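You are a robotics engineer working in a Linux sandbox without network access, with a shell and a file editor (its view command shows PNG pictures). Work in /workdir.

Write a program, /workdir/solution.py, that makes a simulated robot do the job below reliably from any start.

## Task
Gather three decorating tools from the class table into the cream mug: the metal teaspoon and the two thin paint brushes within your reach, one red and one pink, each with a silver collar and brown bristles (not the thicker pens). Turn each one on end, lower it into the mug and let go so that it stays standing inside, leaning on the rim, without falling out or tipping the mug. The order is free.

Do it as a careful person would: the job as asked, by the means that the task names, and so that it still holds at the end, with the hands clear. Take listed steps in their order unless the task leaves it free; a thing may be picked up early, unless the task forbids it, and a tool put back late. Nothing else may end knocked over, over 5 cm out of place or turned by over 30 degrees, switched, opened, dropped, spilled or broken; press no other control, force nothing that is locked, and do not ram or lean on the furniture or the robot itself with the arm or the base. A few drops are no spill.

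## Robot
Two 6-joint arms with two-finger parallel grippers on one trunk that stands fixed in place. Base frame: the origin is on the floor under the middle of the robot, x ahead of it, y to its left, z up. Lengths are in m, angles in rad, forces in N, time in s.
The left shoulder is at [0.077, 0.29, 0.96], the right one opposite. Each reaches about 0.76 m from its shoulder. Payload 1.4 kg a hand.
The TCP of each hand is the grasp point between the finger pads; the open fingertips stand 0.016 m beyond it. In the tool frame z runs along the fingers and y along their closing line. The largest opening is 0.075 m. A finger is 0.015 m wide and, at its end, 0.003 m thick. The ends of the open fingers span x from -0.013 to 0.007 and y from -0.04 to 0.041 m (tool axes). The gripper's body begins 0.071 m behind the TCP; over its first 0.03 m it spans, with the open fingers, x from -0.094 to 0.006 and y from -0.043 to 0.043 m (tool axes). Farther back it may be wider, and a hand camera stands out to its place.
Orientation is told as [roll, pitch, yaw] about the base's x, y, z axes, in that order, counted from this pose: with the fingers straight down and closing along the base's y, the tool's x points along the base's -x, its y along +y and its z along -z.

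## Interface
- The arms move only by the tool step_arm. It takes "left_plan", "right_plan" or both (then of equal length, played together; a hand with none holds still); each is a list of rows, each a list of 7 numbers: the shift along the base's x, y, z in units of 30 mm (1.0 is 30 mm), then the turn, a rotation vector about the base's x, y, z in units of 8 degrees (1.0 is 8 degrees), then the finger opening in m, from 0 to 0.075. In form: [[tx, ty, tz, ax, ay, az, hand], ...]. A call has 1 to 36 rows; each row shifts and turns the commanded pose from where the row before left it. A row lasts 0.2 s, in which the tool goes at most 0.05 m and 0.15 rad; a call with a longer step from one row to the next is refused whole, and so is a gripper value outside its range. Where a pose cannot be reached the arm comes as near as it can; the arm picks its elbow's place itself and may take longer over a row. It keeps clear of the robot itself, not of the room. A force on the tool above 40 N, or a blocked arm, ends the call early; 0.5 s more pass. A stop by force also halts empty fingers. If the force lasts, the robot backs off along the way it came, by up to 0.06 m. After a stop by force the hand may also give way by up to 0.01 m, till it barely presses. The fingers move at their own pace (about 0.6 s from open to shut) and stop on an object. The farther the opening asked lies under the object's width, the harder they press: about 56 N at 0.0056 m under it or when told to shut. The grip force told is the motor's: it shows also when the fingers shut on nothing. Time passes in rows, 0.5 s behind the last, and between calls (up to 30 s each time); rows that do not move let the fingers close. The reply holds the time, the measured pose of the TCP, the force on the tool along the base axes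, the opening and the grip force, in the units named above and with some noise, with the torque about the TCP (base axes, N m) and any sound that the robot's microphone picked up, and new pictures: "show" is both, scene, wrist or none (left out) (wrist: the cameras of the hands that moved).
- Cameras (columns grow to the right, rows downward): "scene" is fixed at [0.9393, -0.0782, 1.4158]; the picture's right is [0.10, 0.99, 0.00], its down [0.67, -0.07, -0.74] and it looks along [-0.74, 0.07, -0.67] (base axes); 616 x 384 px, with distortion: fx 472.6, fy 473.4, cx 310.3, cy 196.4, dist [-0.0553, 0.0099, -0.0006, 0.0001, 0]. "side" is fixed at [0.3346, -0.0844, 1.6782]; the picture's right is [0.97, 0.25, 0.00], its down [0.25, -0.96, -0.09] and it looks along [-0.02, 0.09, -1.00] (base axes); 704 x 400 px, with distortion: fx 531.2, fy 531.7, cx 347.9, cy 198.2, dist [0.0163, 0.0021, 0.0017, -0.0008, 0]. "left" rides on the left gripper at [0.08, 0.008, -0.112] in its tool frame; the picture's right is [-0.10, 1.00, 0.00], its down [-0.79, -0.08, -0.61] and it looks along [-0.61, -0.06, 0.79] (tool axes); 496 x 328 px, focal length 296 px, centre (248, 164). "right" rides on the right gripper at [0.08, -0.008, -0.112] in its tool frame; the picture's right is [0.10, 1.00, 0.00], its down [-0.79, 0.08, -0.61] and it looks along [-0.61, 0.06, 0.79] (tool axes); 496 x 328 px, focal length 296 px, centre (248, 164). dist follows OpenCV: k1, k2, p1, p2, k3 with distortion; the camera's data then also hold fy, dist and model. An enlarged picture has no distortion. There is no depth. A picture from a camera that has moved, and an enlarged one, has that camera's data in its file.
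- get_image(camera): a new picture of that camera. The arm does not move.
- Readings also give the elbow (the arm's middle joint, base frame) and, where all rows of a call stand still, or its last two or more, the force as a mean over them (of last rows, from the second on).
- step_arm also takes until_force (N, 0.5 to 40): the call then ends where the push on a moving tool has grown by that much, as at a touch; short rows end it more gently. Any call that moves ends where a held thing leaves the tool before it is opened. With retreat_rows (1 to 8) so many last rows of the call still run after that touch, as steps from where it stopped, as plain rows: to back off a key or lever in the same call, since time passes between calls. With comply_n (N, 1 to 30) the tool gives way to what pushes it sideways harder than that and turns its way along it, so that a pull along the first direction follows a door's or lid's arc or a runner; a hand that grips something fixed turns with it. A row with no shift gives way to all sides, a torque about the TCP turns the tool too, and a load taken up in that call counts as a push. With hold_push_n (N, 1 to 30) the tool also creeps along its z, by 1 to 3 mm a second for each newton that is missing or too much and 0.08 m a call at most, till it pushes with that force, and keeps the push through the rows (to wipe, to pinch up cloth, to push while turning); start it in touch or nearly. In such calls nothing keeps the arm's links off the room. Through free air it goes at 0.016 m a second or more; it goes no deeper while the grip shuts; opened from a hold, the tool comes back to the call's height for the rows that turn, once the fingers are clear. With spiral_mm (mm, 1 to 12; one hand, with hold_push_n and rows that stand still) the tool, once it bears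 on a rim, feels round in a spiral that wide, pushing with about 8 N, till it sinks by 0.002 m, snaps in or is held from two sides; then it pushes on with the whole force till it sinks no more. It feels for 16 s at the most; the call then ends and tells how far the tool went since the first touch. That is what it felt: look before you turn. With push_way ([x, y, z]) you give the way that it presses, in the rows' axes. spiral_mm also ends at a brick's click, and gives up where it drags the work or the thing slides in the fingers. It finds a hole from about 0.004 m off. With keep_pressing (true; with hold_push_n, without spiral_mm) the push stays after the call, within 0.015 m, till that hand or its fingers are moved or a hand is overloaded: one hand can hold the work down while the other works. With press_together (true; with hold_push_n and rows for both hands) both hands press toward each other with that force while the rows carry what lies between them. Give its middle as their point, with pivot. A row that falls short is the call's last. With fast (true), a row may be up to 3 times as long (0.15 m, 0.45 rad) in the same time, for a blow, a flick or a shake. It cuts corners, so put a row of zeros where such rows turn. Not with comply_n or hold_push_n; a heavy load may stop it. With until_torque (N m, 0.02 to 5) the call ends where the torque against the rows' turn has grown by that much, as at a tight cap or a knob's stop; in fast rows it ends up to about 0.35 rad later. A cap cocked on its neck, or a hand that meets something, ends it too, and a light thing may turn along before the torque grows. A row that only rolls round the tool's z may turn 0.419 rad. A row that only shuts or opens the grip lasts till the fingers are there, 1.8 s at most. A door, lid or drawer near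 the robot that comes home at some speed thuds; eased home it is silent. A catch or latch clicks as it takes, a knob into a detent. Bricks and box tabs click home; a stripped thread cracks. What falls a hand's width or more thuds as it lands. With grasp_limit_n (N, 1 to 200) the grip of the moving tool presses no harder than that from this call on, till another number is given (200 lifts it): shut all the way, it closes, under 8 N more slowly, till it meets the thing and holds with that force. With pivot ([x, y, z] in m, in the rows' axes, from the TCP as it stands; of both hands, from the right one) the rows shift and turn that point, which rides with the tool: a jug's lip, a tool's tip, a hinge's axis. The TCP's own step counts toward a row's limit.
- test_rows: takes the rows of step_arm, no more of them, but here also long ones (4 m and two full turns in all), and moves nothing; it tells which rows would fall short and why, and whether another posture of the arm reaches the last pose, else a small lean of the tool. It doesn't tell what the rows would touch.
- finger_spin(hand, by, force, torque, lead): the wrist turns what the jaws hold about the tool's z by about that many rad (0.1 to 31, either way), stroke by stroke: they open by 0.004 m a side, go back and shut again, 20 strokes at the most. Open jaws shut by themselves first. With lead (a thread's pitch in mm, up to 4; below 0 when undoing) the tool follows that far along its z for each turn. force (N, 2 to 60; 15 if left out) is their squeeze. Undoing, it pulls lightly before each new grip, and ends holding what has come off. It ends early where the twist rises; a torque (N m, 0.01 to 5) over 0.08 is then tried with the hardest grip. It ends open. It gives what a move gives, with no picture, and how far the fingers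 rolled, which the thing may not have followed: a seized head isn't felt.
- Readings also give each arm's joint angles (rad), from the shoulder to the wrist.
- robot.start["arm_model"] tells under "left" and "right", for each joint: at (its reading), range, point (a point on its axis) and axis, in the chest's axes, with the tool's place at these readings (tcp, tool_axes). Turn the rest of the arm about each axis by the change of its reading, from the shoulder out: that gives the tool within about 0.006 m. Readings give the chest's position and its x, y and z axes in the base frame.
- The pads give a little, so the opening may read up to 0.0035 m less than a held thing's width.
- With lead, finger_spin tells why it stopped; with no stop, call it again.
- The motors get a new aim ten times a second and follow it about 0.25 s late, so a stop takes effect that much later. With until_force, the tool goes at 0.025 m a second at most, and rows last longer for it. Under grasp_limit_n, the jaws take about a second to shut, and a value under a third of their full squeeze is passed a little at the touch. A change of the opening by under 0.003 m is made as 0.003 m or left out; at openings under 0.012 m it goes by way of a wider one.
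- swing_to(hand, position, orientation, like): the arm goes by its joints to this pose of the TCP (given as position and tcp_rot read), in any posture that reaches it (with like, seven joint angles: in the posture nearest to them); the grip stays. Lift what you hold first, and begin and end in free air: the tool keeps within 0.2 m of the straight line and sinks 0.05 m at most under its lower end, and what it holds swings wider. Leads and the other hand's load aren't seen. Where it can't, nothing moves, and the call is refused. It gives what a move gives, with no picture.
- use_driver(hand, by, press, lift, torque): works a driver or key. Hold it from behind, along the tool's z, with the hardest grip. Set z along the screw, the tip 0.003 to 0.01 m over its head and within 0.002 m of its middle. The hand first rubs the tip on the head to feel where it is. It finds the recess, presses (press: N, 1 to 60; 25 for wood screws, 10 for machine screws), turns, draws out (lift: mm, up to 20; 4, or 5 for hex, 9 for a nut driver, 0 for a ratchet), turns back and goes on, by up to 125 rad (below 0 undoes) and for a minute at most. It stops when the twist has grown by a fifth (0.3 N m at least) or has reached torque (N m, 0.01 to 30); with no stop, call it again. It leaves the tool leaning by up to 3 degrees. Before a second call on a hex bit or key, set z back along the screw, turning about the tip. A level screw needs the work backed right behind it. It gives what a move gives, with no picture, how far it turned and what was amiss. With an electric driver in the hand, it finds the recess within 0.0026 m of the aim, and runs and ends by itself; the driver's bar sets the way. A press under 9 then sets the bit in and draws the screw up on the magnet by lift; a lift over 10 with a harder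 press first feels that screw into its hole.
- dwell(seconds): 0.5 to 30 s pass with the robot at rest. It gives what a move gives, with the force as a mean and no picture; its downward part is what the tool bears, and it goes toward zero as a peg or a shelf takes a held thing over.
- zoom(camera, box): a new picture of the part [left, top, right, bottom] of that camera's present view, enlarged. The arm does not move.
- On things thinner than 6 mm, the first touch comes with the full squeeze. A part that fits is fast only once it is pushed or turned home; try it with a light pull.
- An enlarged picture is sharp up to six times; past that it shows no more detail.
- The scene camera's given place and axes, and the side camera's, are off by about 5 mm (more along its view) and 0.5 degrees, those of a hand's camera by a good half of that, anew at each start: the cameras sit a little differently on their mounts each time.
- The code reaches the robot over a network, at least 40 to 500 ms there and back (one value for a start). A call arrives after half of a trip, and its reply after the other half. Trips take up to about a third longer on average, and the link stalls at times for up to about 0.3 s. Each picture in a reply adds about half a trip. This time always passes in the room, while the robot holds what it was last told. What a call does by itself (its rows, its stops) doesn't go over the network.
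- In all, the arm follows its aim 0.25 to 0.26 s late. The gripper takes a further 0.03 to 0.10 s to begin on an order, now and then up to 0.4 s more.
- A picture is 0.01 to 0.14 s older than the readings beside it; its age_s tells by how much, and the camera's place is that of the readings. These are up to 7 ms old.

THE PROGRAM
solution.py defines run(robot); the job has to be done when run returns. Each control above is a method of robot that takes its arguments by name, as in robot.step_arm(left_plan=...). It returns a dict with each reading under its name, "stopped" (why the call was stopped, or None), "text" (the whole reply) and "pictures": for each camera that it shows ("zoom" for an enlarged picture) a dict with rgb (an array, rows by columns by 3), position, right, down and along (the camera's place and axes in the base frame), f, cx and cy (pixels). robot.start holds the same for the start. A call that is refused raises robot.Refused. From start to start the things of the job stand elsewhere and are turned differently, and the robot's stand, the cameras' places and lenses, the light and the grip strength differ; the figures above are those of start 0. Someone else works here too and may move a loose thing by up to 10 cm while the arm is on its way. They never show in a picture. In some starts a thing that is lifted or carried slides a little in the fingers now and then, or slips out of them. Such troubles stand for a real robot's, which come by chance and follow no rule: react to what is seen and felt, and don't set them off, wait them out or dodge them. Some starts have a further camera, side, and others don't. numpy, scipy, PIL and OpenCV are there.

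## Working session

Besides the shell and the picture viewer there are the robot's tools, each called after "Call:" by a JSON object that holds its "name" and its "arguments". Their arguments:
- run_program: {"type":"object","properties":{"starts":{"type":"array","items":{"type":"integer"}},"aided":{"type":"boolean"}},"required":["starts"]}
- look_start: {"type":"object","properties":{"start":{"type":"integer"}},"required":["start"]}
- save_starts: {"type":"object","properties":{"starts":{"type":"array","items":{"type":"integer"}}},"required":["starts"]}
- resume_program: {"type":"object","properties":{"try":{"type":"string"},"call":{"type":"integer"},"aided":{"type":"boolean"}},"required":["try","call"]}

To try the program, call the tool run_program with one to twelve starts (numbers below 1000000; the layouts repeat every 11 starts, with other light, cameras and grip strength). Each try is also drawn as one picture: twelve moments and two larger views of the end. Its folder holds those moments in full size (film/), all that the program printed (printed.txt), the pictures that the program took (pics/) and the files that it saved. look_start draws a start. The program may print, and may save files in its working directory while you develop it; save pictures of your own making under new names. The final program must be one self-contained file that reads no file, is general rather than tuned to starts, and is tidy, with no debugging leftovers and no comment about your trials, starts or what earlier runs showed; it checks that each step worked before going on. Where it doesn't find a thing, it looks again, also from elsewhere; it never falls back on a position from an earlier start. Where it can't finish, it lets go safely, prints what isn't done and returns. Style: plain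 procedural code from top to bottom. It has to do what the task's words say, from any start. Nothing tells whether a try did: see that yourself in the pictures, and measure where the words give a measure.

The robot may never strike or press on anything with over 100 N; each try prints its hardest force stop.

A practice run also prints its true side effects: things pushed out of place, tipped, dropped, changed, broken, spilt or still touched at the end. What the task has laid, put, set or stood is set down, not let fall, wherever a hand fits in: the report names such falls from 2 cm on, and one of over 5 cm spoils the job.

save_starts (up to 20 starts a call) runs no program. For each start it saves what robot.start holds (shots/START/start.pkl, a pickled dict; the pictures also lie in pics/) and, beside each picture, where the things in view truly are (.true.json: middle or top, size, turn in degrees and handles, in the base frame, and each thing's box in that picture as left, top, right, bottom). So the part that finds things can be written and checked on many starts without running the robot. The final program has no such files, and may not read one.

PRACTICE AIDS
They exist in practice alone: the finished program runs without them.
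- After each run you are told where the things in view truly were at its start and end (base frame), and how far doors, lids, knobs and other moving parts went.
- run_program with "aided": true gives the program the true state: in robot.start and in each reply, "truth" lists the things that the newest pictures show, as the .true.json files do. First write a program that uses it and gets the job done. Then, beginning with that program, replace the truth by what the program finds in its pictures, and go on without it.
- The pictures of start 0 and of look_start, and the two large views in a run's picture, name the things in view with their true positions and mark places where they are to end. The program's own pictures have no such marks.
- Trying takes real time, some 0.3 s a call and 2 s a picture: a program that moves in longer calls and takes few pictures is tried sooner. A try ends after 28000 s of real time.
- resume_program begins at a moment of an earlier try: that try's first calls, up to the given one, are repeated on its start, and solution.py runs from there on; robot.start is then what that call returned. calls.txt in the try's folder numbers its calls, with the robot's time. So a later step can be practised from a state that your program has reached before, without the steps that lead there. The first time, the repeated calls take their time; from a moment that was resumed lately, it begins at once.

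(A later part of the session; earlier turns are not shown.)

View /workdir/v/scene.png

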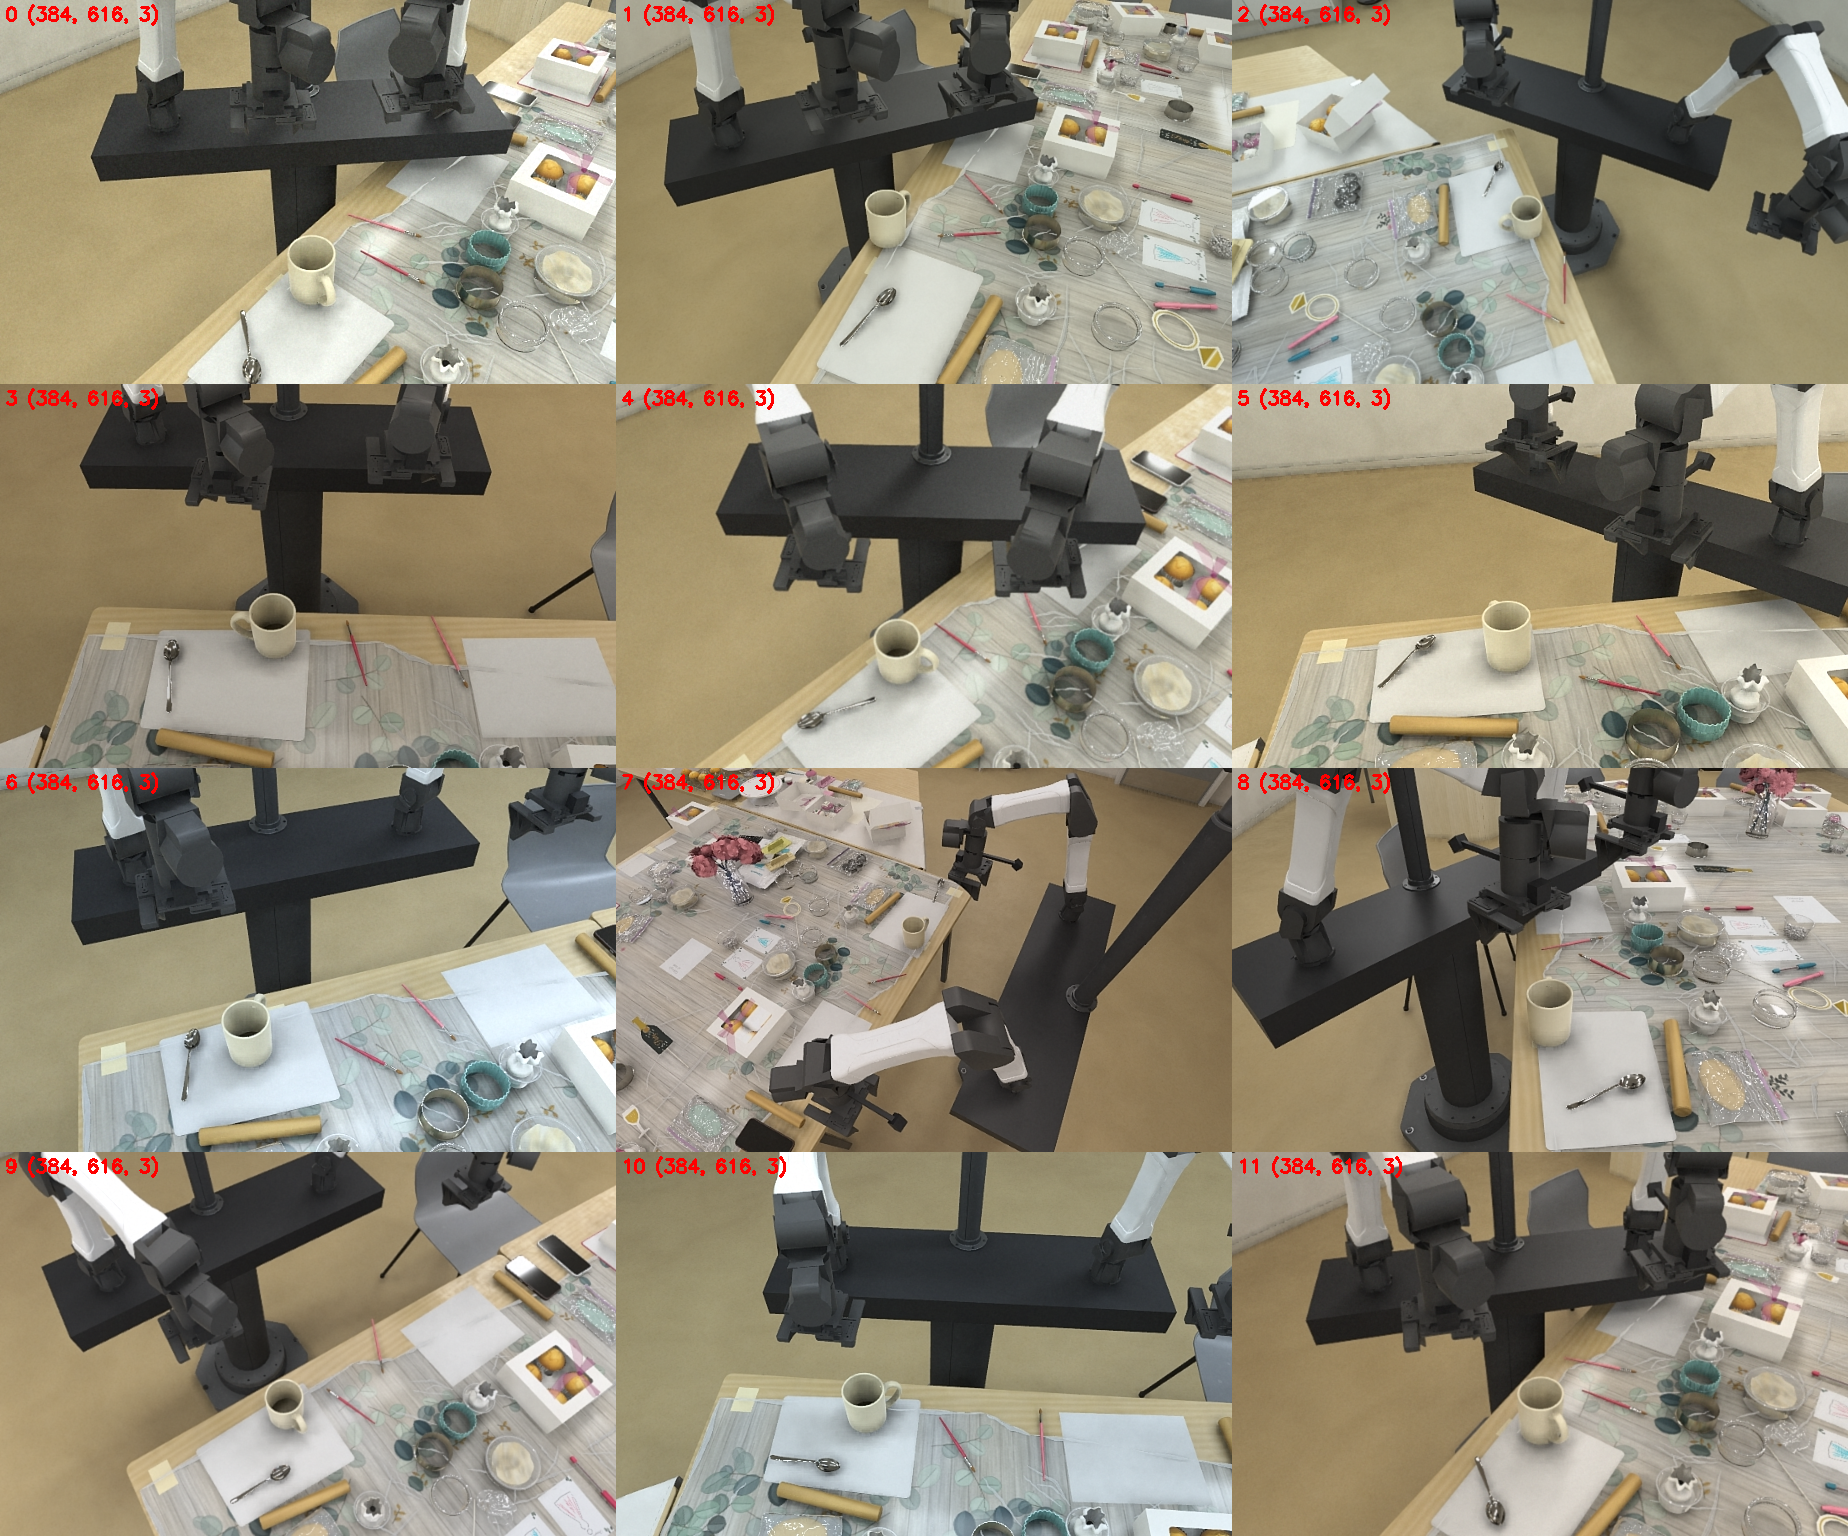

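View /workdir/v/side.png

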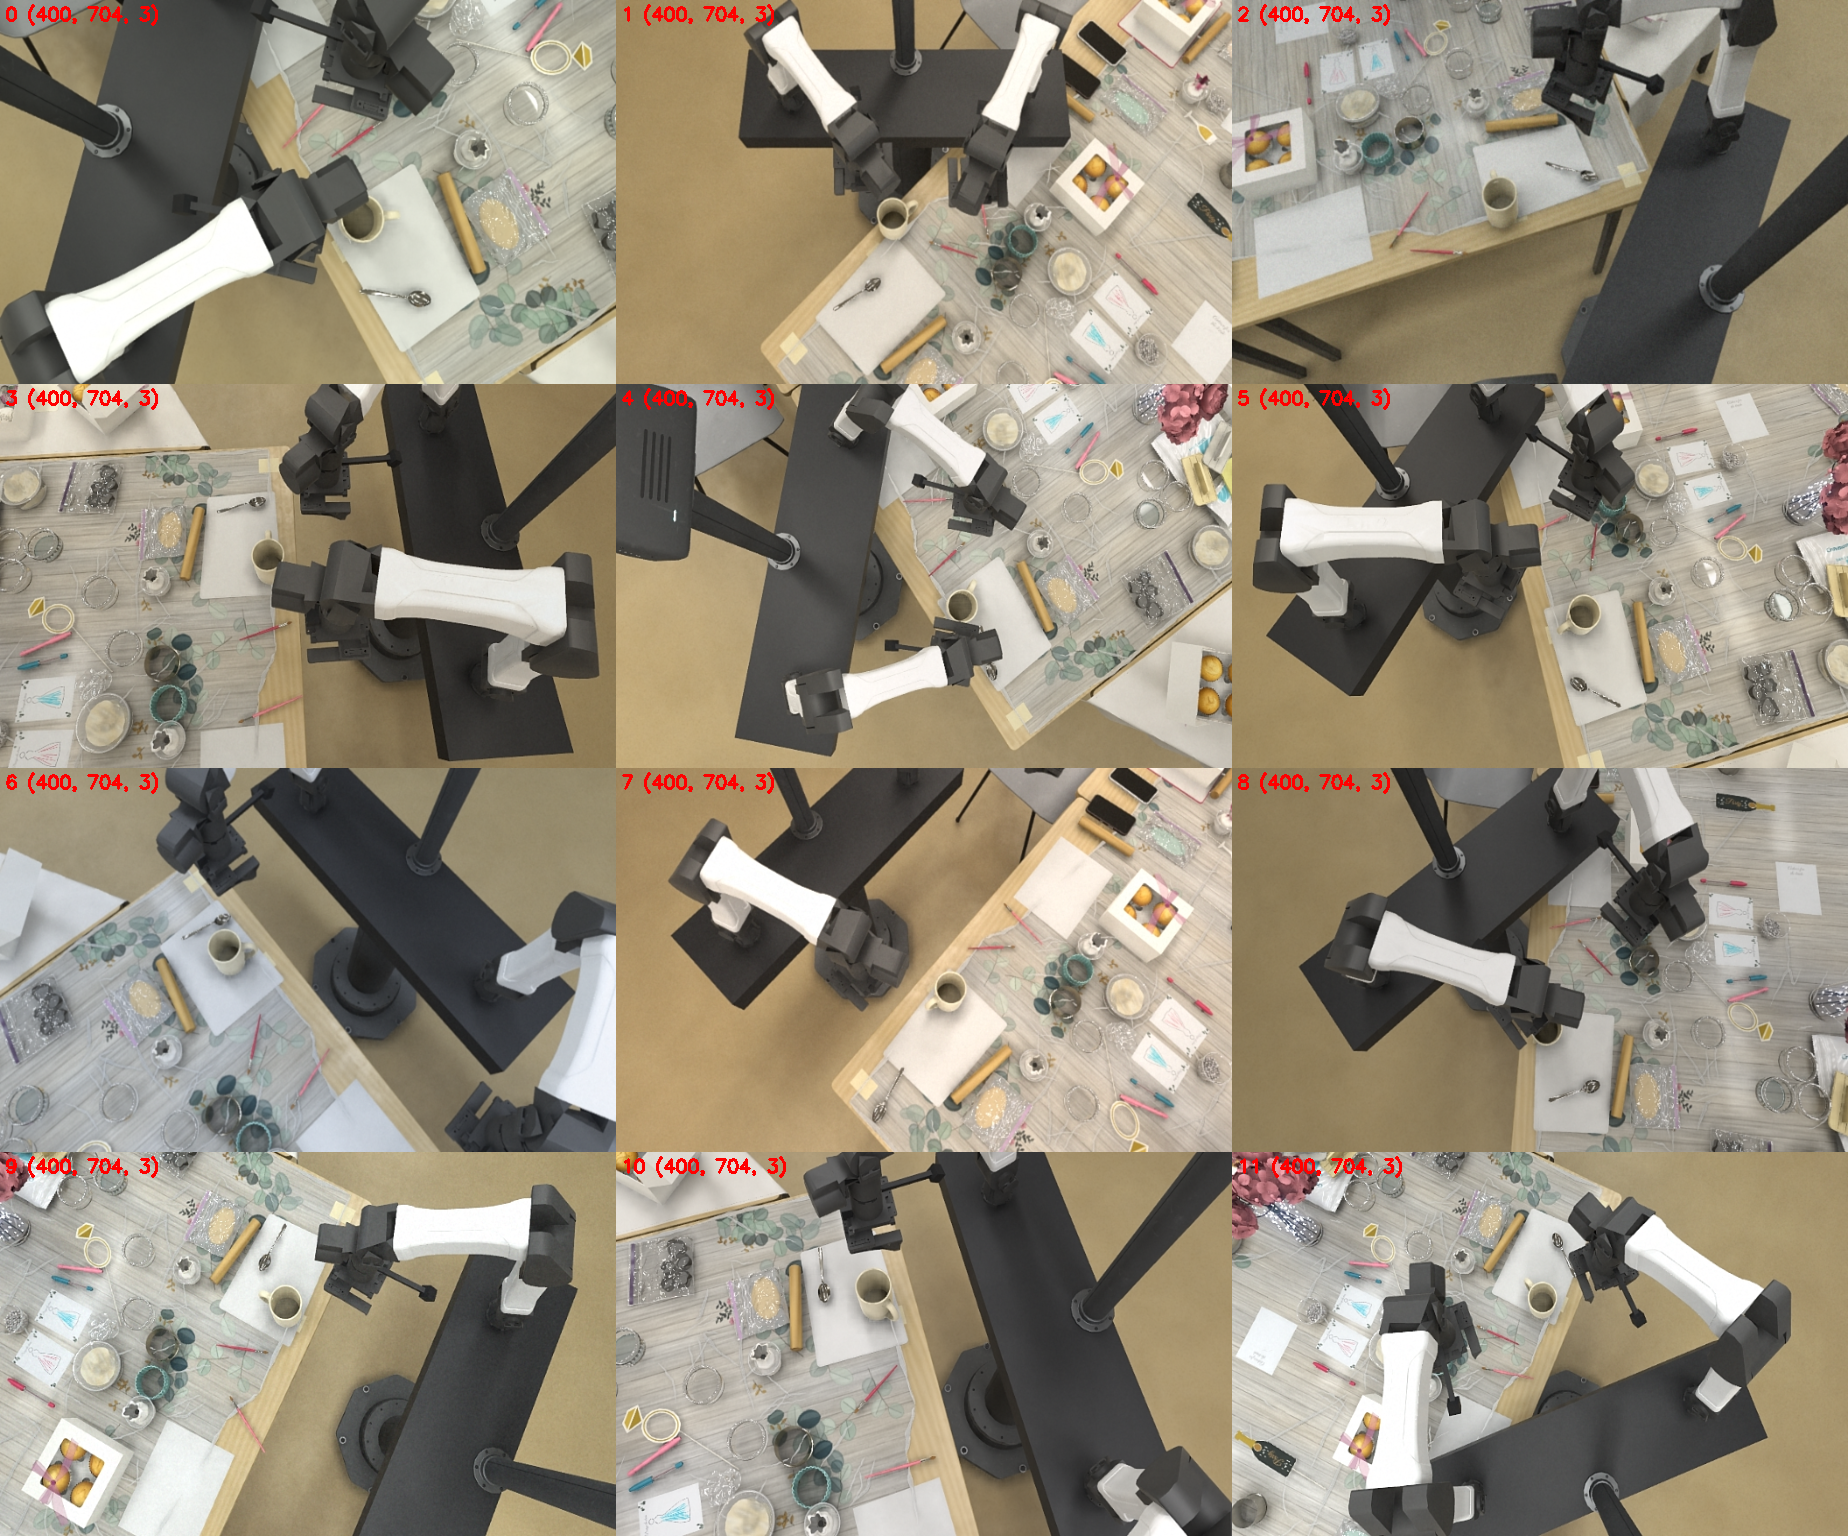

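View /workdir/v/left.png

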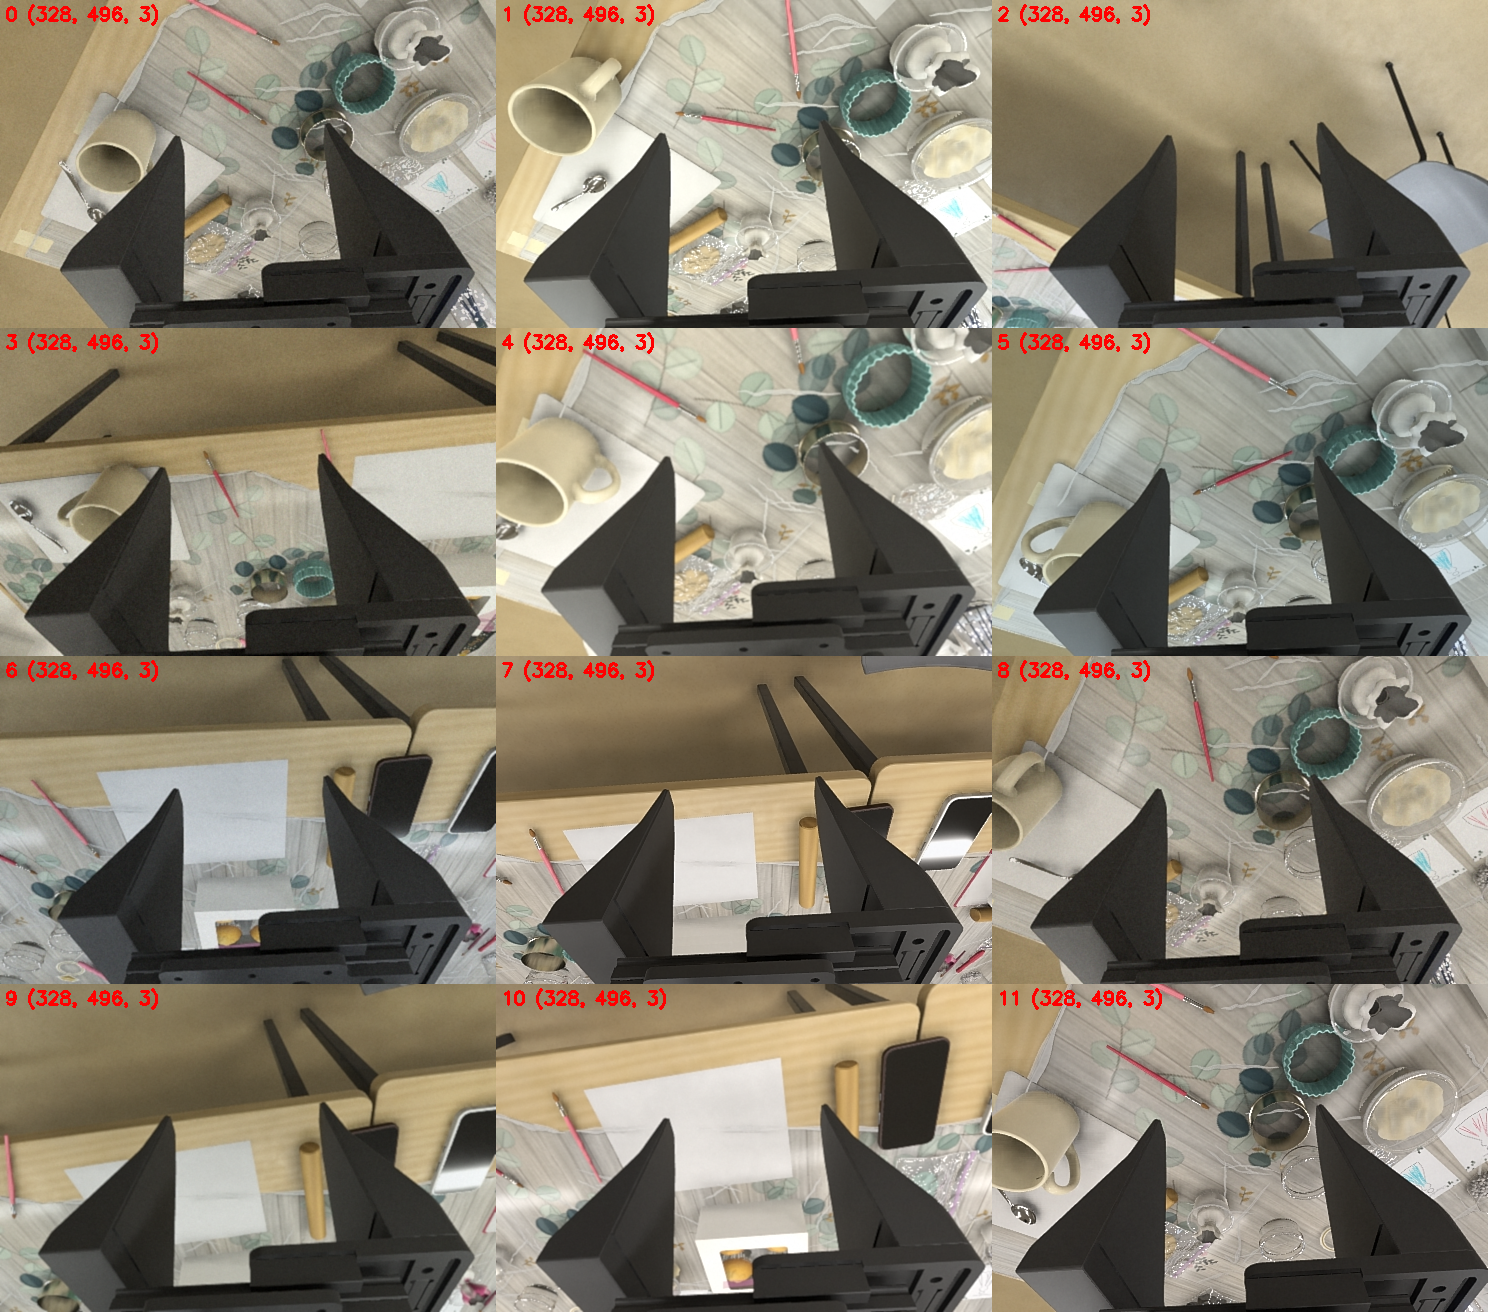

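```bash
cd /workdir; python3 -c "
import pickle,numpy as np
for s in range(20):
    st=pickle.load(open(f'shots/{s}/start.pkl','rb'))
    print(s,[(c,round(p['f']),p['rgb'].shape[:2], p.get('dist')) for c,p in st['pictures'].items()])
"; cat shots/0/pics/000_left.true.json | head -c 1500
```

```text
0 [('scene', 473, (384, 616), array([-0.0553,  0.0099, -0.0006,  0.0001,  0.    ])), ('right', 296, (328, 496), None), ('left', 296, (328, 496), None), ('side', 531, (400, 704), array([ 0.0163,  0.0021,  0.0017, -0.0008,  0.    ]))]
1 [('scene', 409, (384, 616), array([-0.0553,  0.0099, -0.0006,  0.0001,  0.    ])), ('right', 296, (328, 496), None), ('left', 296, (328, 496), None), ('side', 536, (400, 704), array([ 0.0163,  0.0021,  0.0017, -0.0008,  0.    ]))]
2 [('scene', 362, (384, 616), array([-0.0553,  0.0099, -0.0006,  0.0001,  0.    ])), ('right', 296, (328, 496), None), ('left', 296, (328, 496), None), ('side', 536, (400, 704), array([ 0.0163,  0.0021,  0.0017, -0.0008,  0.    ]))]
3 [('scene', 493, (384, 616), array([-0.0553,  0.0099, -0.0006,  0.0001,  0.    ])), ('right', 296, (328, 496), None), ('left', 296, (328, 496), None), ('side', 419, (400, 704), array([ 0.0163,  0.0021,  0.0017, -0.0008,  0.    ]))]
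4 [('scene', 477, (384, 616), array([-0.0553,  0.0099, -0.0006,  0.0001,  0.    ])), ('right', 296, (328, 496), None), ('left', 296, (328, 496), None), ('side', 536, (400, 704), array([ 0.0163,  0.0021,  0.0017, -0.0008,  0.    ]))]
5 [('scene', 493, (384, 616), array([-0.0553,  0.0099, -0.0006,  0.0001,  0.    ])), ('right', 296, (328, 496), None), ('left', 296, (328, 496), None), ('side', 399, (400, 704), array([ 0.0163,  0.0021,  0.0017, -0.0008,  0.    ]))]
6 [('scene', 493, (384, 616), array([-0.0553,  0.0099, -0.0006,  0.0001,  0.    ])), ('right', 296, (328, 496), None), ('left', 296, (328, 496), None), ('side', 460, (400, 704), array([ 0.0163,  0.0021,  0.0017, -0.0008,  0.    ]))]
7 [('scene', 316, (384, 616), array([-0.0553,  0.0099, -0.0006,  0.0001,  0.    ])), ('right', 296, (328, 496), None), ('left', 296, (328, 496), None), ('side', 432, (400, 704), array([ 0.0163,  0.0021,  0.0017, -0.0008,  0.    ]))]
8 [('scene', 422, (384, 616), array([-0.0553,  0.0099, -0.0006,  0.0001,  0.    ])), ('right', 296, (328, 496), None), ('left', 296, (328, 496), None), ('side', 386, (400, 704), array([ 0.0163,  0.0021,  0.0017, -0.0008,  0.    ]))]
9 [('scene', 424, (384, 616), array([-0.0553,  0.0099, -0.0006,  0.0001,  0.    ])), ('right', 296, (328, 496), None), ('left', 296, (328, 496), None), ('side', 478, (400, 704), array([ 0.0163,  0.0021,  0.0017, -0.0008,  0.    ]))]
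10 [('scene', 493, (384, 616), array([-0.0553,  0.0099, -0.0006,  0.0001,  0.    ])), ('right', 296, (328, 496), None), ('left', 296, (328, 496), None), ('side', 536, (400, 704), array([ 0.0163,  0.0021,  0.0017, -0.0008,  0.    ]))]
11 [('scene', 453, (384, 616), array([-0.0553,  0.0099, -0.0006,  0.0001,  0.    ])), ('right', 296, (328, 496), None), ('left', 296, (328, 496), None), ('side', 362, (400, 704), array([ 0.0163,  0.0021,  0.0017, -0.0008,  0.    ]))]
12 [('scene', 493, (384, 616), array([-0.0553,  0.0099, -0.0006,  0.0001,  0.    ])), ('right', 296, (328, 496), None), ('left', 296, (328, 496), None), ('side', 532, (400, 704), array([ 0.0163,  0.0021,  0.0017, -0.0008,  0.    ]))]
13 [('scene', 466, (384, 616), array([-0.0553,  0.0099, -0.0006,  0.0001,  0.    ])), ('right', 296, (328, 496), None), ('left', 296, (328, 496), None), ('side', 376, (400, 704), array([ 0.0163,  0.0021,  0.0017, -0.0008,  0.    ]))]
14 [('scene', 475, (384, 616), array([-0.0553,  0.0099, -0.0006,  0.0001,  0.    ])), ('right', 296, (328, 496), None), ('left', 296, (328, 496), None), ('side', 502, (400, 704), array([ 0.0163,  0.0021,  0.0017, -0.0008,  0.    ]))]
15 [('scene', 476, (384, 616), array([-0.0553,  0.0099, -0.0006,  0.0001,  0.    ])), ('right', 296, (328, 496), None), ('left', 296, (328, 496), None), ('side', 536, (400, 704), array([ 0.0163,  0.0021,  0.0017, -0.0008,  0.    ]))]
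16 [('scene', 384, (384, 616), array([-0.0553,  0.0099, -0.0006,  0.0001,  0.    ])), ('right', 296, (328, 496), None), ('left', 296, (328, 496), None), ('side', 536, (400, 704), array([ 0.0163,  0.0021,  0.0017, -0.0008,  0.    ]))]
17 [('scene', 493, (384, 616), array([-0.0553,  0.0099, -0.0006,  0.0001,  0.    ])), ('right', 296, (328, 496), None), ('left', 296, (328, 496), None), ('side', 461, (400, 704), array([ 0.0163,  0.0021,  0.0017, -0.0008,  0.    ]))]
18 [('scene', 493, (384, 616), array([-0.0553,  0.0099, -0.0006,  0.0001,  0.    ])), ('right', 296, (328, 496), None), ('left', 296, (328, 496), None), ('side', 336, (400, 704), array([ 0.0163,  0.0021,  0.0017, -0.0008,  0.    ]))]
19 [('scene', 418, (384, 616), array([-0.0553,  0.0099, -0.0006,  0.0001,  0.    ])), ('right', 296, (328, 496), None), ('left', 296, (328, 496), None), ('side', 536, (400, 704), array([ 0.0163,  0.0021,  0.0017, -0.0008,  0.    ]))]
{"time_s": 0.0, "things": [{"name": "paint brush", "centre": [0.29, 0.136, 0.733], "size": [0.156, 0.007, 0.007], "yaw": 59.0, "tilt": 0, "foot_top_z": [0.73, 0.737], "box": [187, 0, 280, 46]}, {"name": "desk mug", "top": [0.428, -0.025, 0.739], "size": [0.051, 0.051], "yaw": 20.0}, {"name": "paint brush", "centre": [0.397, 0.128, 0.733], "size": [0.136, 0.007, 0.007], "yaw": 47.0, "tilt": 0, "foot_top_z": [0.73, 0.737], "box": [187, 71, 267, 125]}, {"name": "teaspoon", "centre": [0.532, -0.138, 0.739], "size": [0.14, 0.029, 0.014], "yaw": 7.0, "tilt": 0, "foot_top_z": [0.732, 0.746], "handles": [[0.513, -0.141, 0.738]], "box": [58, 161, 106, 223]}, {"name": "mug", "centre": [0.445, -0.019, 0.779], "size": [0.116, 0.078, 0.095], "yaw": 20.0, "tilt": 0, "foot_top_z": [0.732, 0.827], "handles": [[0.495, 0.0, 0.787]], "box": [75, 109, 156, 194]}, {"name":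 "dusting pouch", "centre": [0.335, 0.353, 0.78], "size": [0.039, 0.037, 0.064], "yaw": 125.0, "tilt": 0, "foot_top_z": [0.748, 0.812], "box": [388, 19, 453, 71]}, {"name": "fluted pastry cutter", "centre": [0.391, 0.312, 0.748], "size": [0.075, 0.075, 0.036], "yaw": 45.0, "tilt": 0, "foot_top_z": [0.73, 0.766], "box": [332, 53, 397, 115]}, {"name": "large round pastry cutter", "centre": [0.469, 0.266, 0.745], "size": [0.076, 0.076, 0.03], "yaw": 45.0, "tilt": 0, "foot_top_z": [0.73, 0.76], "box": [299, 109, 354, 162]}, {"name": "cornflour pot", "centre": [0.335, 0.353, 0.749], "size": [0.068, 0.068, 0.039], "yaw": 45.0, "tilt":
```

```bash
cd /workdir; cat > kin.py <<'E'
import numpy as np
from scipy.spatial.transform import Rotation as Rot
HOME=np.diag([-1.,1.,-1.])
def rpy_to_R(rpy): return Rot.from_euler('xyz',rpy).as_matrix()@HOME
def R_to_rpy(R): return Rot.from_matrix(R@HOME).as_euler('xyz')
def rot(axis,a):
    return Rot.from_rotvec(np.asarray(axis,float)*a).as_matrix()
def fk(model,q,chest=np.array([0,0,.96])):
    R=np.eye(3);t=np.zeros(3);pts=[];axs=[]
    for i in (0,1,3,4,5,6):
        a=np.array(model['axis'][i]);a=a/np.linalg.norm(a);p=np.array(model['point'][i])
        pts.append(R@p+t+chest);axs.append(R@a)
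        Ri=rot(a,q[i]-model['at'][i])
        t=R@(p-Ri@p)+t;R=R@Ri
    return R@np.array(model['tcp'])+t+chest,R@np.array(model['tool_axes']).T,np.array(pts),np.array(axs)
E
cat > solution.py <<'E'
import numpy as np, pickle, time
from scipy.spatial.transform import Rotation as Rot
HOME=np.diag([-1.,1.,-1.])
def rpy_to_R(rpy): return Rot.from_euler('xyz',rpy).as_matrix()@HOME
def R_to_rpy(R): return Rot.from_matrix(R@HOME).as_euler('xyz')
def run(robot):
    log=[]
    def keep(tag,r):
        log.append((tag,r)); print(tag, r['text'][:1500] if len(log)<14 else (r.get('left_position'),r.get('left_tcp_rot'),r.get('stopped')))
        return r
    s=robot.start
    print([k for k in s], dir(robot))
    keep('start',s)
    T=s['truth']
    print(type(T), str(T)[:300])
    for box in [(330,200,440,290),(270,225,360,315),(200,300,300,384)]:
        keep('zoom',robot.zoom(camera='scene',box=list(box)))
    keep('zoom',robot.zoom(camera='left',box=[0,0,496,328]))
    keep('zoom',robot.zoom(camera='left',box=[150,100,360,200]))
    keep('zero',robot.step_arm(left_plan=[[0,0,0,0,0,0,0.075]]*3))
    keep('x',robot.step_arm(left_plan=[[1,0,0,0,0,0,0.075]]*2))
    keep('zero',robot.step_arm(left_plan=[[0,0,0,0,0,0,0.075]]*3))
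    keep('x',robot.step_arm(left_plan=[[-1,0,0,0,0,0,0.075]]*2))
    keep('test',robot.test_rows(left_plan=[[10,0,0,0,0,0,0.075]]*2))
    keep('swing',robot.swing_to(hand='right',position=[0.25,-0.4,1.0],orientation=[0,0,0]))
    keep('scene',robot.get_image(camera='scene'))
    for p,o in [([0.38,0.13,0.93],[0,0,0]),([0.38,0.13,0.93],[0,0.4,0]),([0.38,0.13,0.88],[0,0,0.8]),([0.36,0.15,0.82],[0,-0.3,0.8]),([0.40,0.13,0.88],[0,0,-0.8]),([0.45,0.13,0.9],[0,0,-1.8]),([0.45,0.0,0.95],[0,0.9,0.8]),([0.45,0.0,0.95],[0,0.9,-2.3]),([0.38,0.13,0.93],[0,0,0])]:
        try:
            keep('swing',robot.swing_to(hand='left',position=p,orientation=o))
            keep('img',robot.get_image(camera='left'))
        except robot.Refused as e: print('refused',p,o,e)
    for w in (0.03,0.015,0.0):
        keep('grip',robot.step_arm(left_plan=[[0,0,0,0,0,0,w]]*3,show='wrist'))
    keep('zoom',robot.zoom(camera='left',box=[200,90,310,170]))
    pickle.dump(log,open('log.pkl','wb'))
E
```

```text
(no output)
```

Call:
{"name": "run_program", "arguments": {"starts": [0], "aided": true}}

```text
start 0: the program ran to its end; ended at 25 s after 31 calls; force stops 0; side effects: none; picture: runs/002_start0/film.png
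truly, at the start (base frame, m): paint brush middle [0.29, 0.136, 0.733], turned 59.0 degrees; desk mug top [0.428, -0.025, 0.739], turned 20.0 degrees; paint brush middle [0.397, 0.128, 0.733], turned 47.0 degrees; teaspoon middle [0.532, -0.138, 0.739], turned 7.0 degrees; mug middle [0.445, -0.019, 0.779], turned 20.0 degrees; dusting pouch middle [0.335, 0.353, 0.78], turned 125.0 degrees; fluted pastry cutter middle [0.391, 0.312, 0.748], turned 45.0 degrees; large round pastry cutter middle [0.469, 0.266, 0.745], turned 45.0 degrees; cornflour pot middle [0.335, 0.353, 0.749], turned 45.0 degrees; work mat middle [0.537, -0.066, 0.731], turned 45.0 degrees; white paper sheet middle [0.142, 0.323, 0.73], its own corners [[0.17, 0.166, 0.73], [0.3, 0.304, 0.73], [0.115, 0.48, 0.73], [-0.015, 0.342, 0.73]], 100% lying open; dusting pouch middle [0.617, 0.152, 0.774], turned 85.0 degrees; glass ramekin middle [0.557, 0.303, 0.749], turned 45.0 degrees; buttercream tub lid middle [0.467, 0.424, 0.772], turned 145.0 degrees; plain cupcake middle [0.257, 0.462, 0.763], turned -68.0 degrees; cornflour pot middle [0.617, 0.152, 0.749], turned 45.0 degrees
truly, at the end (base frame, m): paint brush middle [0.29, 0.136, 0.733], turned 59.0 degrees; desk mug top [0.428, -0.025, 0.739], turned 20.0 degrees; paint brush middle [0.397, 0.128, 0.733], turned 47.0 degrees; teaspoon middle [0.532, -0.138, 0.739], turned 7.0 degrees; mug middle [0.445, -0.019, 0.779], turned 20.0 degrees; large round pastry cutter middle [0.469, 0.266, 0.745], turned 45.0 degrees; fluted pastry cutter middle [0.391, 0.312, 0.748], turned 45.0 degrees; dusting pouch middle [0.335, 0.353, 0.78], turned 125.0 degrees; dusting pouch middle [0.617, 0.152, 0.774], turned 85.0 degrees; cornflour pot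 middle [0.335, 0.353, 0.749], turned 45.0 degrees; cornflour pot middle [0.617, 0.152, 0.749], turned 45.0 degrees; glass ramekin middle [0.557, 0.303, 0.749], turned 45.0 degrees; work mat middle [0.537, -0.066, 0.731], turned 45.0 degrees; wooden rolling pin middle [0.629, 0.022, 0.743], turned 125.0 degrees; buttercream tub lid middle [0.467, 0.424, 0.772], turned 145.0 degrees; buttercream tub middle [0.467, 0.424, 0.751], turned 145.0 degrees
que: [0.02, 0.06, -0.06]
left_opening: 0.075
left_grasp_force: 0.1
left_joint angles: [0.508, 0.229, 0.0, 1.456, 1.452, 1.564, 0.503]
left_elbow: [0.13, 0.2611, 1.2169]
right_position: [0.2633, -0.0698, 0.9725]
right_tcp_rot: [0.01, -0.002, 0.0]
right_ft_force: [-0.4, 0.2, -0.5]
right_wrist_torque: [-0.01, 0.0, 0.0]
right_opening: 0.075
right_grasp_force: 0.1
right_joint angles: [0.747, 0.244, 0.0, 1.58, 1.309, 1.564, 0.745]
right_elbow: [0.1218, -0.2429, 1.2162]
left joints allow a turn about the tool's z of: [2.618, -1.571]
chest position: [0.0001, -0.0001, 0.96]
chest axes: [[1.0, 0.0, 0.0], [0.0, 1.0, 0.0], [0.0, 0.0, 1.0]]
test left hand would fall short: row 1, 2 (row 1: joint 4 at its end (1 is at the shoulder); short by 0.234 m and 0.0 rad; no clear posture reaches the last pose from here)
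swing time: 8.3
left_position: [0.3049, 0.1381, 1.0086]
left_tcp_rot: [-0.009, 0.0, -0.005]
left_ft_force: [2.7, -0.5, 2.2]
left_wrist_torque: [-0.02, 0.07, -0.05]
left_opening: 0.075
left_grasp_force: 0.1
left_joint angles: [0.508, 0.229, 0.0, 1.456, 1.452, 1.562, 0.503]
left_elbow: [0.13, 0.2611, 1.2169]
right_position: [0.2527, -0.4023, 1.0002]
right_tcp_rot: [-0.007, -0.002, -0.004]
right_ft_force: [3.6, -0.7, 1.9]
right_wrist_torque: [-0.05, -0.02, -0.01]
right_opening: 0.075
right_grasp_force: 0.1
right_joint angles: [-0.403, -0.056, 0.0, 1.799, 1.393, 1.576, -0.4]
right_elbow: [0.065, -0.3021, 1.2241]
chest position: [0.0001, -0.0001, 0.96]
chest axes: [[1.0, -0.0001, 0.0], [0.0001, 1.0, 0.0], [0.0, 0.0, 1.0]]
scene taken
swing ([0.3774, 0.129, 0.9298], [-0.003, 0.003, 0.004], None)
img (None, None, None)
refused [0.38, 0.13, 0.93] [0, 0.4, 0] it found no way there; nothing moved
swing ([0.3796, 0.1293, 0.8754], [0.017, 0.009, 0.79], None)
img (None, None, None)
swing ([0.3601, 0.1504, 0.8182], [0.007, -0.29, 0.797], None)
img (None, None, None)
swing ([0.401, 0.1306, 0.882], [0.005, -0.012, -0.796], None)
img (None, None, None)
swing ([0.4508, 0.1308, 0.9027], [0.012, -0.002, -1.791], None)
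img (None, None, None)
refused [0.45, 0.0, 0.95] [0, 0.9, 0.8] it found no way there; nothing moved
refused [0.45, 0.0, 0.95] [0, 0.9, -2.3] it found no way there; nothing moved
swing ([0.3803, 0.1279, 0.9263], [0.004, 0.009, -0.007], None)
img (None, None, None)
grip ([0.379, 0.1288, 0.9257], [0.007, 0.011, -0.007], None)
grip ([0.3795, 0.1293, 0.9259], [0.004, 0.012, -0.005], None)
grip ([0.3794, 0.1295, 0.9259], [0.005, 0.012, -0.004], None)
zoom (None, None, None)
```

```bash
cd /workdir; ls runs/002_start0 runs/002_start0/pics; cat runs/002_start0/calls.txt | cut -c1-200; grep -v "^right_\|^chest" runs/002_start0/printed.txt | head -90 | cut -c1-400
```

```text
runs/002_start0:
calls.txt
film
film.png
log.pkl
pics
printed.txt
solution.py

runs/002_start0/pics:
000_left.json
000_left.png
000_right.json
000_right.png
000_scene.json
000_scene.png
000_side.json
000_side.png
001_zoom.json
001_zoom.png
002_zoom.json
002_zoom.png
003_zoom.json
003_zoom.png
004_zoom.json
004_zoom.png
005_zoom.json
005_zoom.png
013_scene.json
013_scene.png
015_left.json
015_left.png
018_left.json
018_left.png
020_left.json
020_left.png
023_left.json
023_left.png
025_left.json
025_left.png
029_left.json
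029_left.png
030_left.json
030_left.png
032_left.json
032_left.png
033_left.json
033_left.png
034_zoom.json
034_zoom.png
1 0.1 s zoom
2 0.4 s zoom
3 0.7 s zoom
4 1.0 s zoom
5 1.4 s zoom
6 2.8 s step_arm
7 4.0 s step_arm
8 5.3 s step_arm
9 6.4 s step_arm
10 6.6 s test_rows
11 8.3 s swing_to
12 8.5 s get_image
13 9.8 s swing_to
14 10.0 s get_image
15 11.4 s swing_to
16 11.6 s get_image
17 12.9 s swing_to
18 13.1 s get_image
19 14.7 s swing_to
20 14.9 s get_image
21 16.3 s swing_to
22 16.5 s get_image
23 18.5 s swing_to
24 18.7 s get_image
25 20.7 s step_arm
26 22.3 s step_arm
27 24.0 s step_arm
28 24.3 s zoom
['stopped', 'text', 'time', 'left_position', 'left_tcp_rot', 'left_ft_force', 'left_wrist_torque', 'left_opening', 'left_grasp_force', 'left_joint angles', 'left_elbow', 'right_position', 'right_tcp_rot', 'right_ft_force', 'right_wrist_torque', 'right_opening', 'right_grasp_force', 'right_joint angles', 'right_elbow', 'chest position', 'chest axes', 'truth', 'pictures', 'arm_model'] ['Refused', '_
start time: 0.0
left_position: [0.3043, 0.1377, 1.01]
left_tcp_rot: [-0.014, -0.009, -0.003]
left_ft_force: [0.4, -1.0, 1.1]
left_wrist_torque: [0.01, 0.0, 0.0]
left_opening: 0.075
left_grasp_force: 0.0
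left_joint angles: [0.51, 0.218, 0.0, 1.463, 1.447, 1.562, 0.506]
left_elbow: [0.1269, 0.262, 1.2179]
<class 'list'> [{'name': 'paint brush', 'centre': [0.29, 0.136, 0.733], 'size': [0.156, 0.007, 0.007], 'yaw': 59.0, 'tilt': 0, 'foot_top_z': [0.73, 0.737]}, {'name': 'desk mug', 'top': [0.428, -0.025, 0.739], 'size': [0.051, 0.051], 'yaw': 20.0}, {'name': 'paint brush', 'centre': [0.397, 0.128, 0.733], 'size': [0.
zoom 4.26 times; it has an f, cx and cy of its own
zoom 4.26 times; it has an f, cx and cy of its own
zoom 4.48 times; it has an f, cx and cy of its own
zoom 1.00 times; it has an f, cx and cy of its own
zoom 2.36 times; it has an f, cx and cy of its own
zero time: 2.8
left_position: [0.3043, 0.1377, 1.0101]
left_tcp_rot: [-0.014, -0.01, -0.003]
left_ft_force: [-0.8, 0.2, 1.2]
left_mean force: [0.08, 0.05, 0.0]
left_wrist_torque: [0.0, 0.01, 0.02]
left_opening: 0.075
left_grasp_force: 0.0
left_joint angles: [0.51, 0.218, 0.0, 1.463, 1.445, 1.562, 0.506]
left_elbow: [0.1269, 0.262, 1.2179]
left joints allow a turn about the tool's z of: [2.618, -1.571]
x time: 4.0
left_position: [0.3729, 0.1312, 1.0112]
left_tcp_rot: [-0.037, -0.059, 0.0]
left_ft_force: [-7.8, 3.3, -6.2]
left_wrist_torque: [-0.16, -0.35, 0.01]
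left_opening: 0.075
left_grasp_force: 0.1
left_joint angles: [0.438, 0.436, 0.0, 1.155, 1.478, 1.564, 0.438]
left_elbow: [0.179, 0.2439, 1.1991]
left joints allow a turn about the tool's z of: [2.618, -1.571]
zero time: 5.3
left_position: [0.373, 0.1312, 1.0113]
left_tcp_rot: [-0.036, -0.061, 0.0]
left_ft_force: [-4.8, 2.4, -3.9]
left_mean force: [-5.16, 1.65, -3.71]
left_wrist_torque: [-0.11, -0.34, 0.01]
left_opening: 0.075
left_grasp_force: 0.0
left_joint angles: [0.438, 0.436, 0.0, 1.155, 1.478, 1.564, 0.438]
left_elbow: [0.179, 0.2439, 1.1991]
left joints allow a turn about the tool's z of: [2.618, -1.571]
x time: 6.4
left_position: [0.3053, 0.1381, 1.0087]
left_tcp_rot: [-0.01, -0.002, -0.005]
left_ft_force: [5.7, -2.8, 2.5]
left_wrist_torque: [0.02, 0.06, -0.06]
left_opening: 0.075
left_grasp_force: 0.1
left_joint angles: [0.508, 0.229, 0.0, 1.456, 1.452, 1.564, 0.503]
left_elbow: [0.13, 0.2611, 1.2169]
left joints allow a turn about the tool's z of: [2.618, -1.571]
test left hand would fall short: row 1, 2 (row 1: joint 4 at its end (1 is at the shoulder); short by 0.234 m and 0.0 rad; no clear posture reaches the last pose from here)
swing time: 8.3
left_position: [0.3049, 0.1381, 1.0086]
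left_tcp_rot: [-0.009, 0.0, -0.005]
left_ft_force: [2.7, -0.5, 2.2]
left_wrist_torque: [-0.02, 0.07, -0.05]
left_opening: 0.075
left_grasp_force: 0.1
left_joint angles: [0.508, 0.229, 0.0, 1.456, 1.452, 1.562, 0.503]
left_elbow: [0.13, 0.2611, 1.2169]
scene taken
swing ([0.3774, 0.129, 0.9298], [-0.003, 0.003, 0.004], None)
img (None, None, None)
refused [0.38, 0.13, 0.93] [0, 0.4, 0] it found no way there; nothing moved
swing ([0.3796, 0.1293, 0.8754], [0.017, 0.009, 0.79], None)
img (None, None, None)
swing ([0.3601, 0.1504, 0.8182], [0.007, -0.29, 0.797], None)
img (None, None, None)
swing ([0.401, 0.1306, 0.882], [0.005, -0.012, -0.796], None)
img (None, None, None)
swing ([0.4508, 0.1308, 0.9027], [0.012, -0.002, -1.791], None)
img (None, None, None)
refused [0.45, 0.0, 0.95] [0, 0.9, 0.8] it found no way there; nothing moved
refused [0.45, 0.0, 0.95] [0, 0.9, -2.3] it found no way there; nothing moved
swing ([0.3803, 0.1279, 0.9263], [0.004, 0.009, -0.007], None)
img (None, None, None)
grip ([0.379, 0.1288, 0.9257], [0.007, 0.011, -0.007], None)
grip ([0.3795, 0.1293, 0.9259], [0.004, 0.012, -0.005], None)
grip ([0.3794, 0.1295, 0.9259], [0.005, 0.012, -0.004], None)
zoom (None, None, None)
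```

```bash
cd /workdir; cat > mont.py <<'E'
import sys,cv2,numpy as np,os
def mont(files,out,cols=3,w=None):
    ims=[]
    for f in files:
        im=cv2.imread(f) if isinstance(f,str) else f
        if w: im=cv2.resize(im,(w,int(im.shape[0]*w/im.shape[1])),interpolation=cv2.INTER_AREA if w<im.shape[1] else cv2.INTER_CUBIC)
        if isinstance(f,str): cv2.putText(im,os.path.basename(f)[:-4],(3,14),0,0.5,(0,0,255),1)
        ims.append(im)
    h=max(i.shape[0] for i in ims);W=max(i.shape[1] for i in ims)
    while len(ims)%cols: ims.append(np.zeros((h,W,3),np.uint8))
    ims=[np.pad(i,((0,h-i.shape[0]),(0,W-i.shape[1]),(0,0))) for i in ims]
    cv2.imwrite(out,np.vstack([np.hstack(ims[i:i+cols]) for i in range(0,len(ims),cols)]))
if __name__=='__main__':
    mont(sys.argv[4:],sys.argv[1],int(sys.argv[2]),int(sys.argv[3]) or None)
E
P=runs/002_start0/pics; python3 mont.py v/a.png 3 0 $P/00[1235]_zoom.png $P/034_zoom.png $P/013_scene.png; python3 mont.py v/b.png 3 0 $P/0[123]?_left.png; cat $P/001_zoom.json; file $P/00?_zoom.png
```

```text
{"position": [0.9393, -0.0782, 1.4158], "right": [0.0997, 0.995, 0.0], "down": [0.6704, -0.0672, -0.739], "along": [-0.7353, 0.0737, -0.6737], "f": 2012.2, "cx": -11.9, "cy": -15.6, "age_s": 0.039}bash: file: command not found
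```

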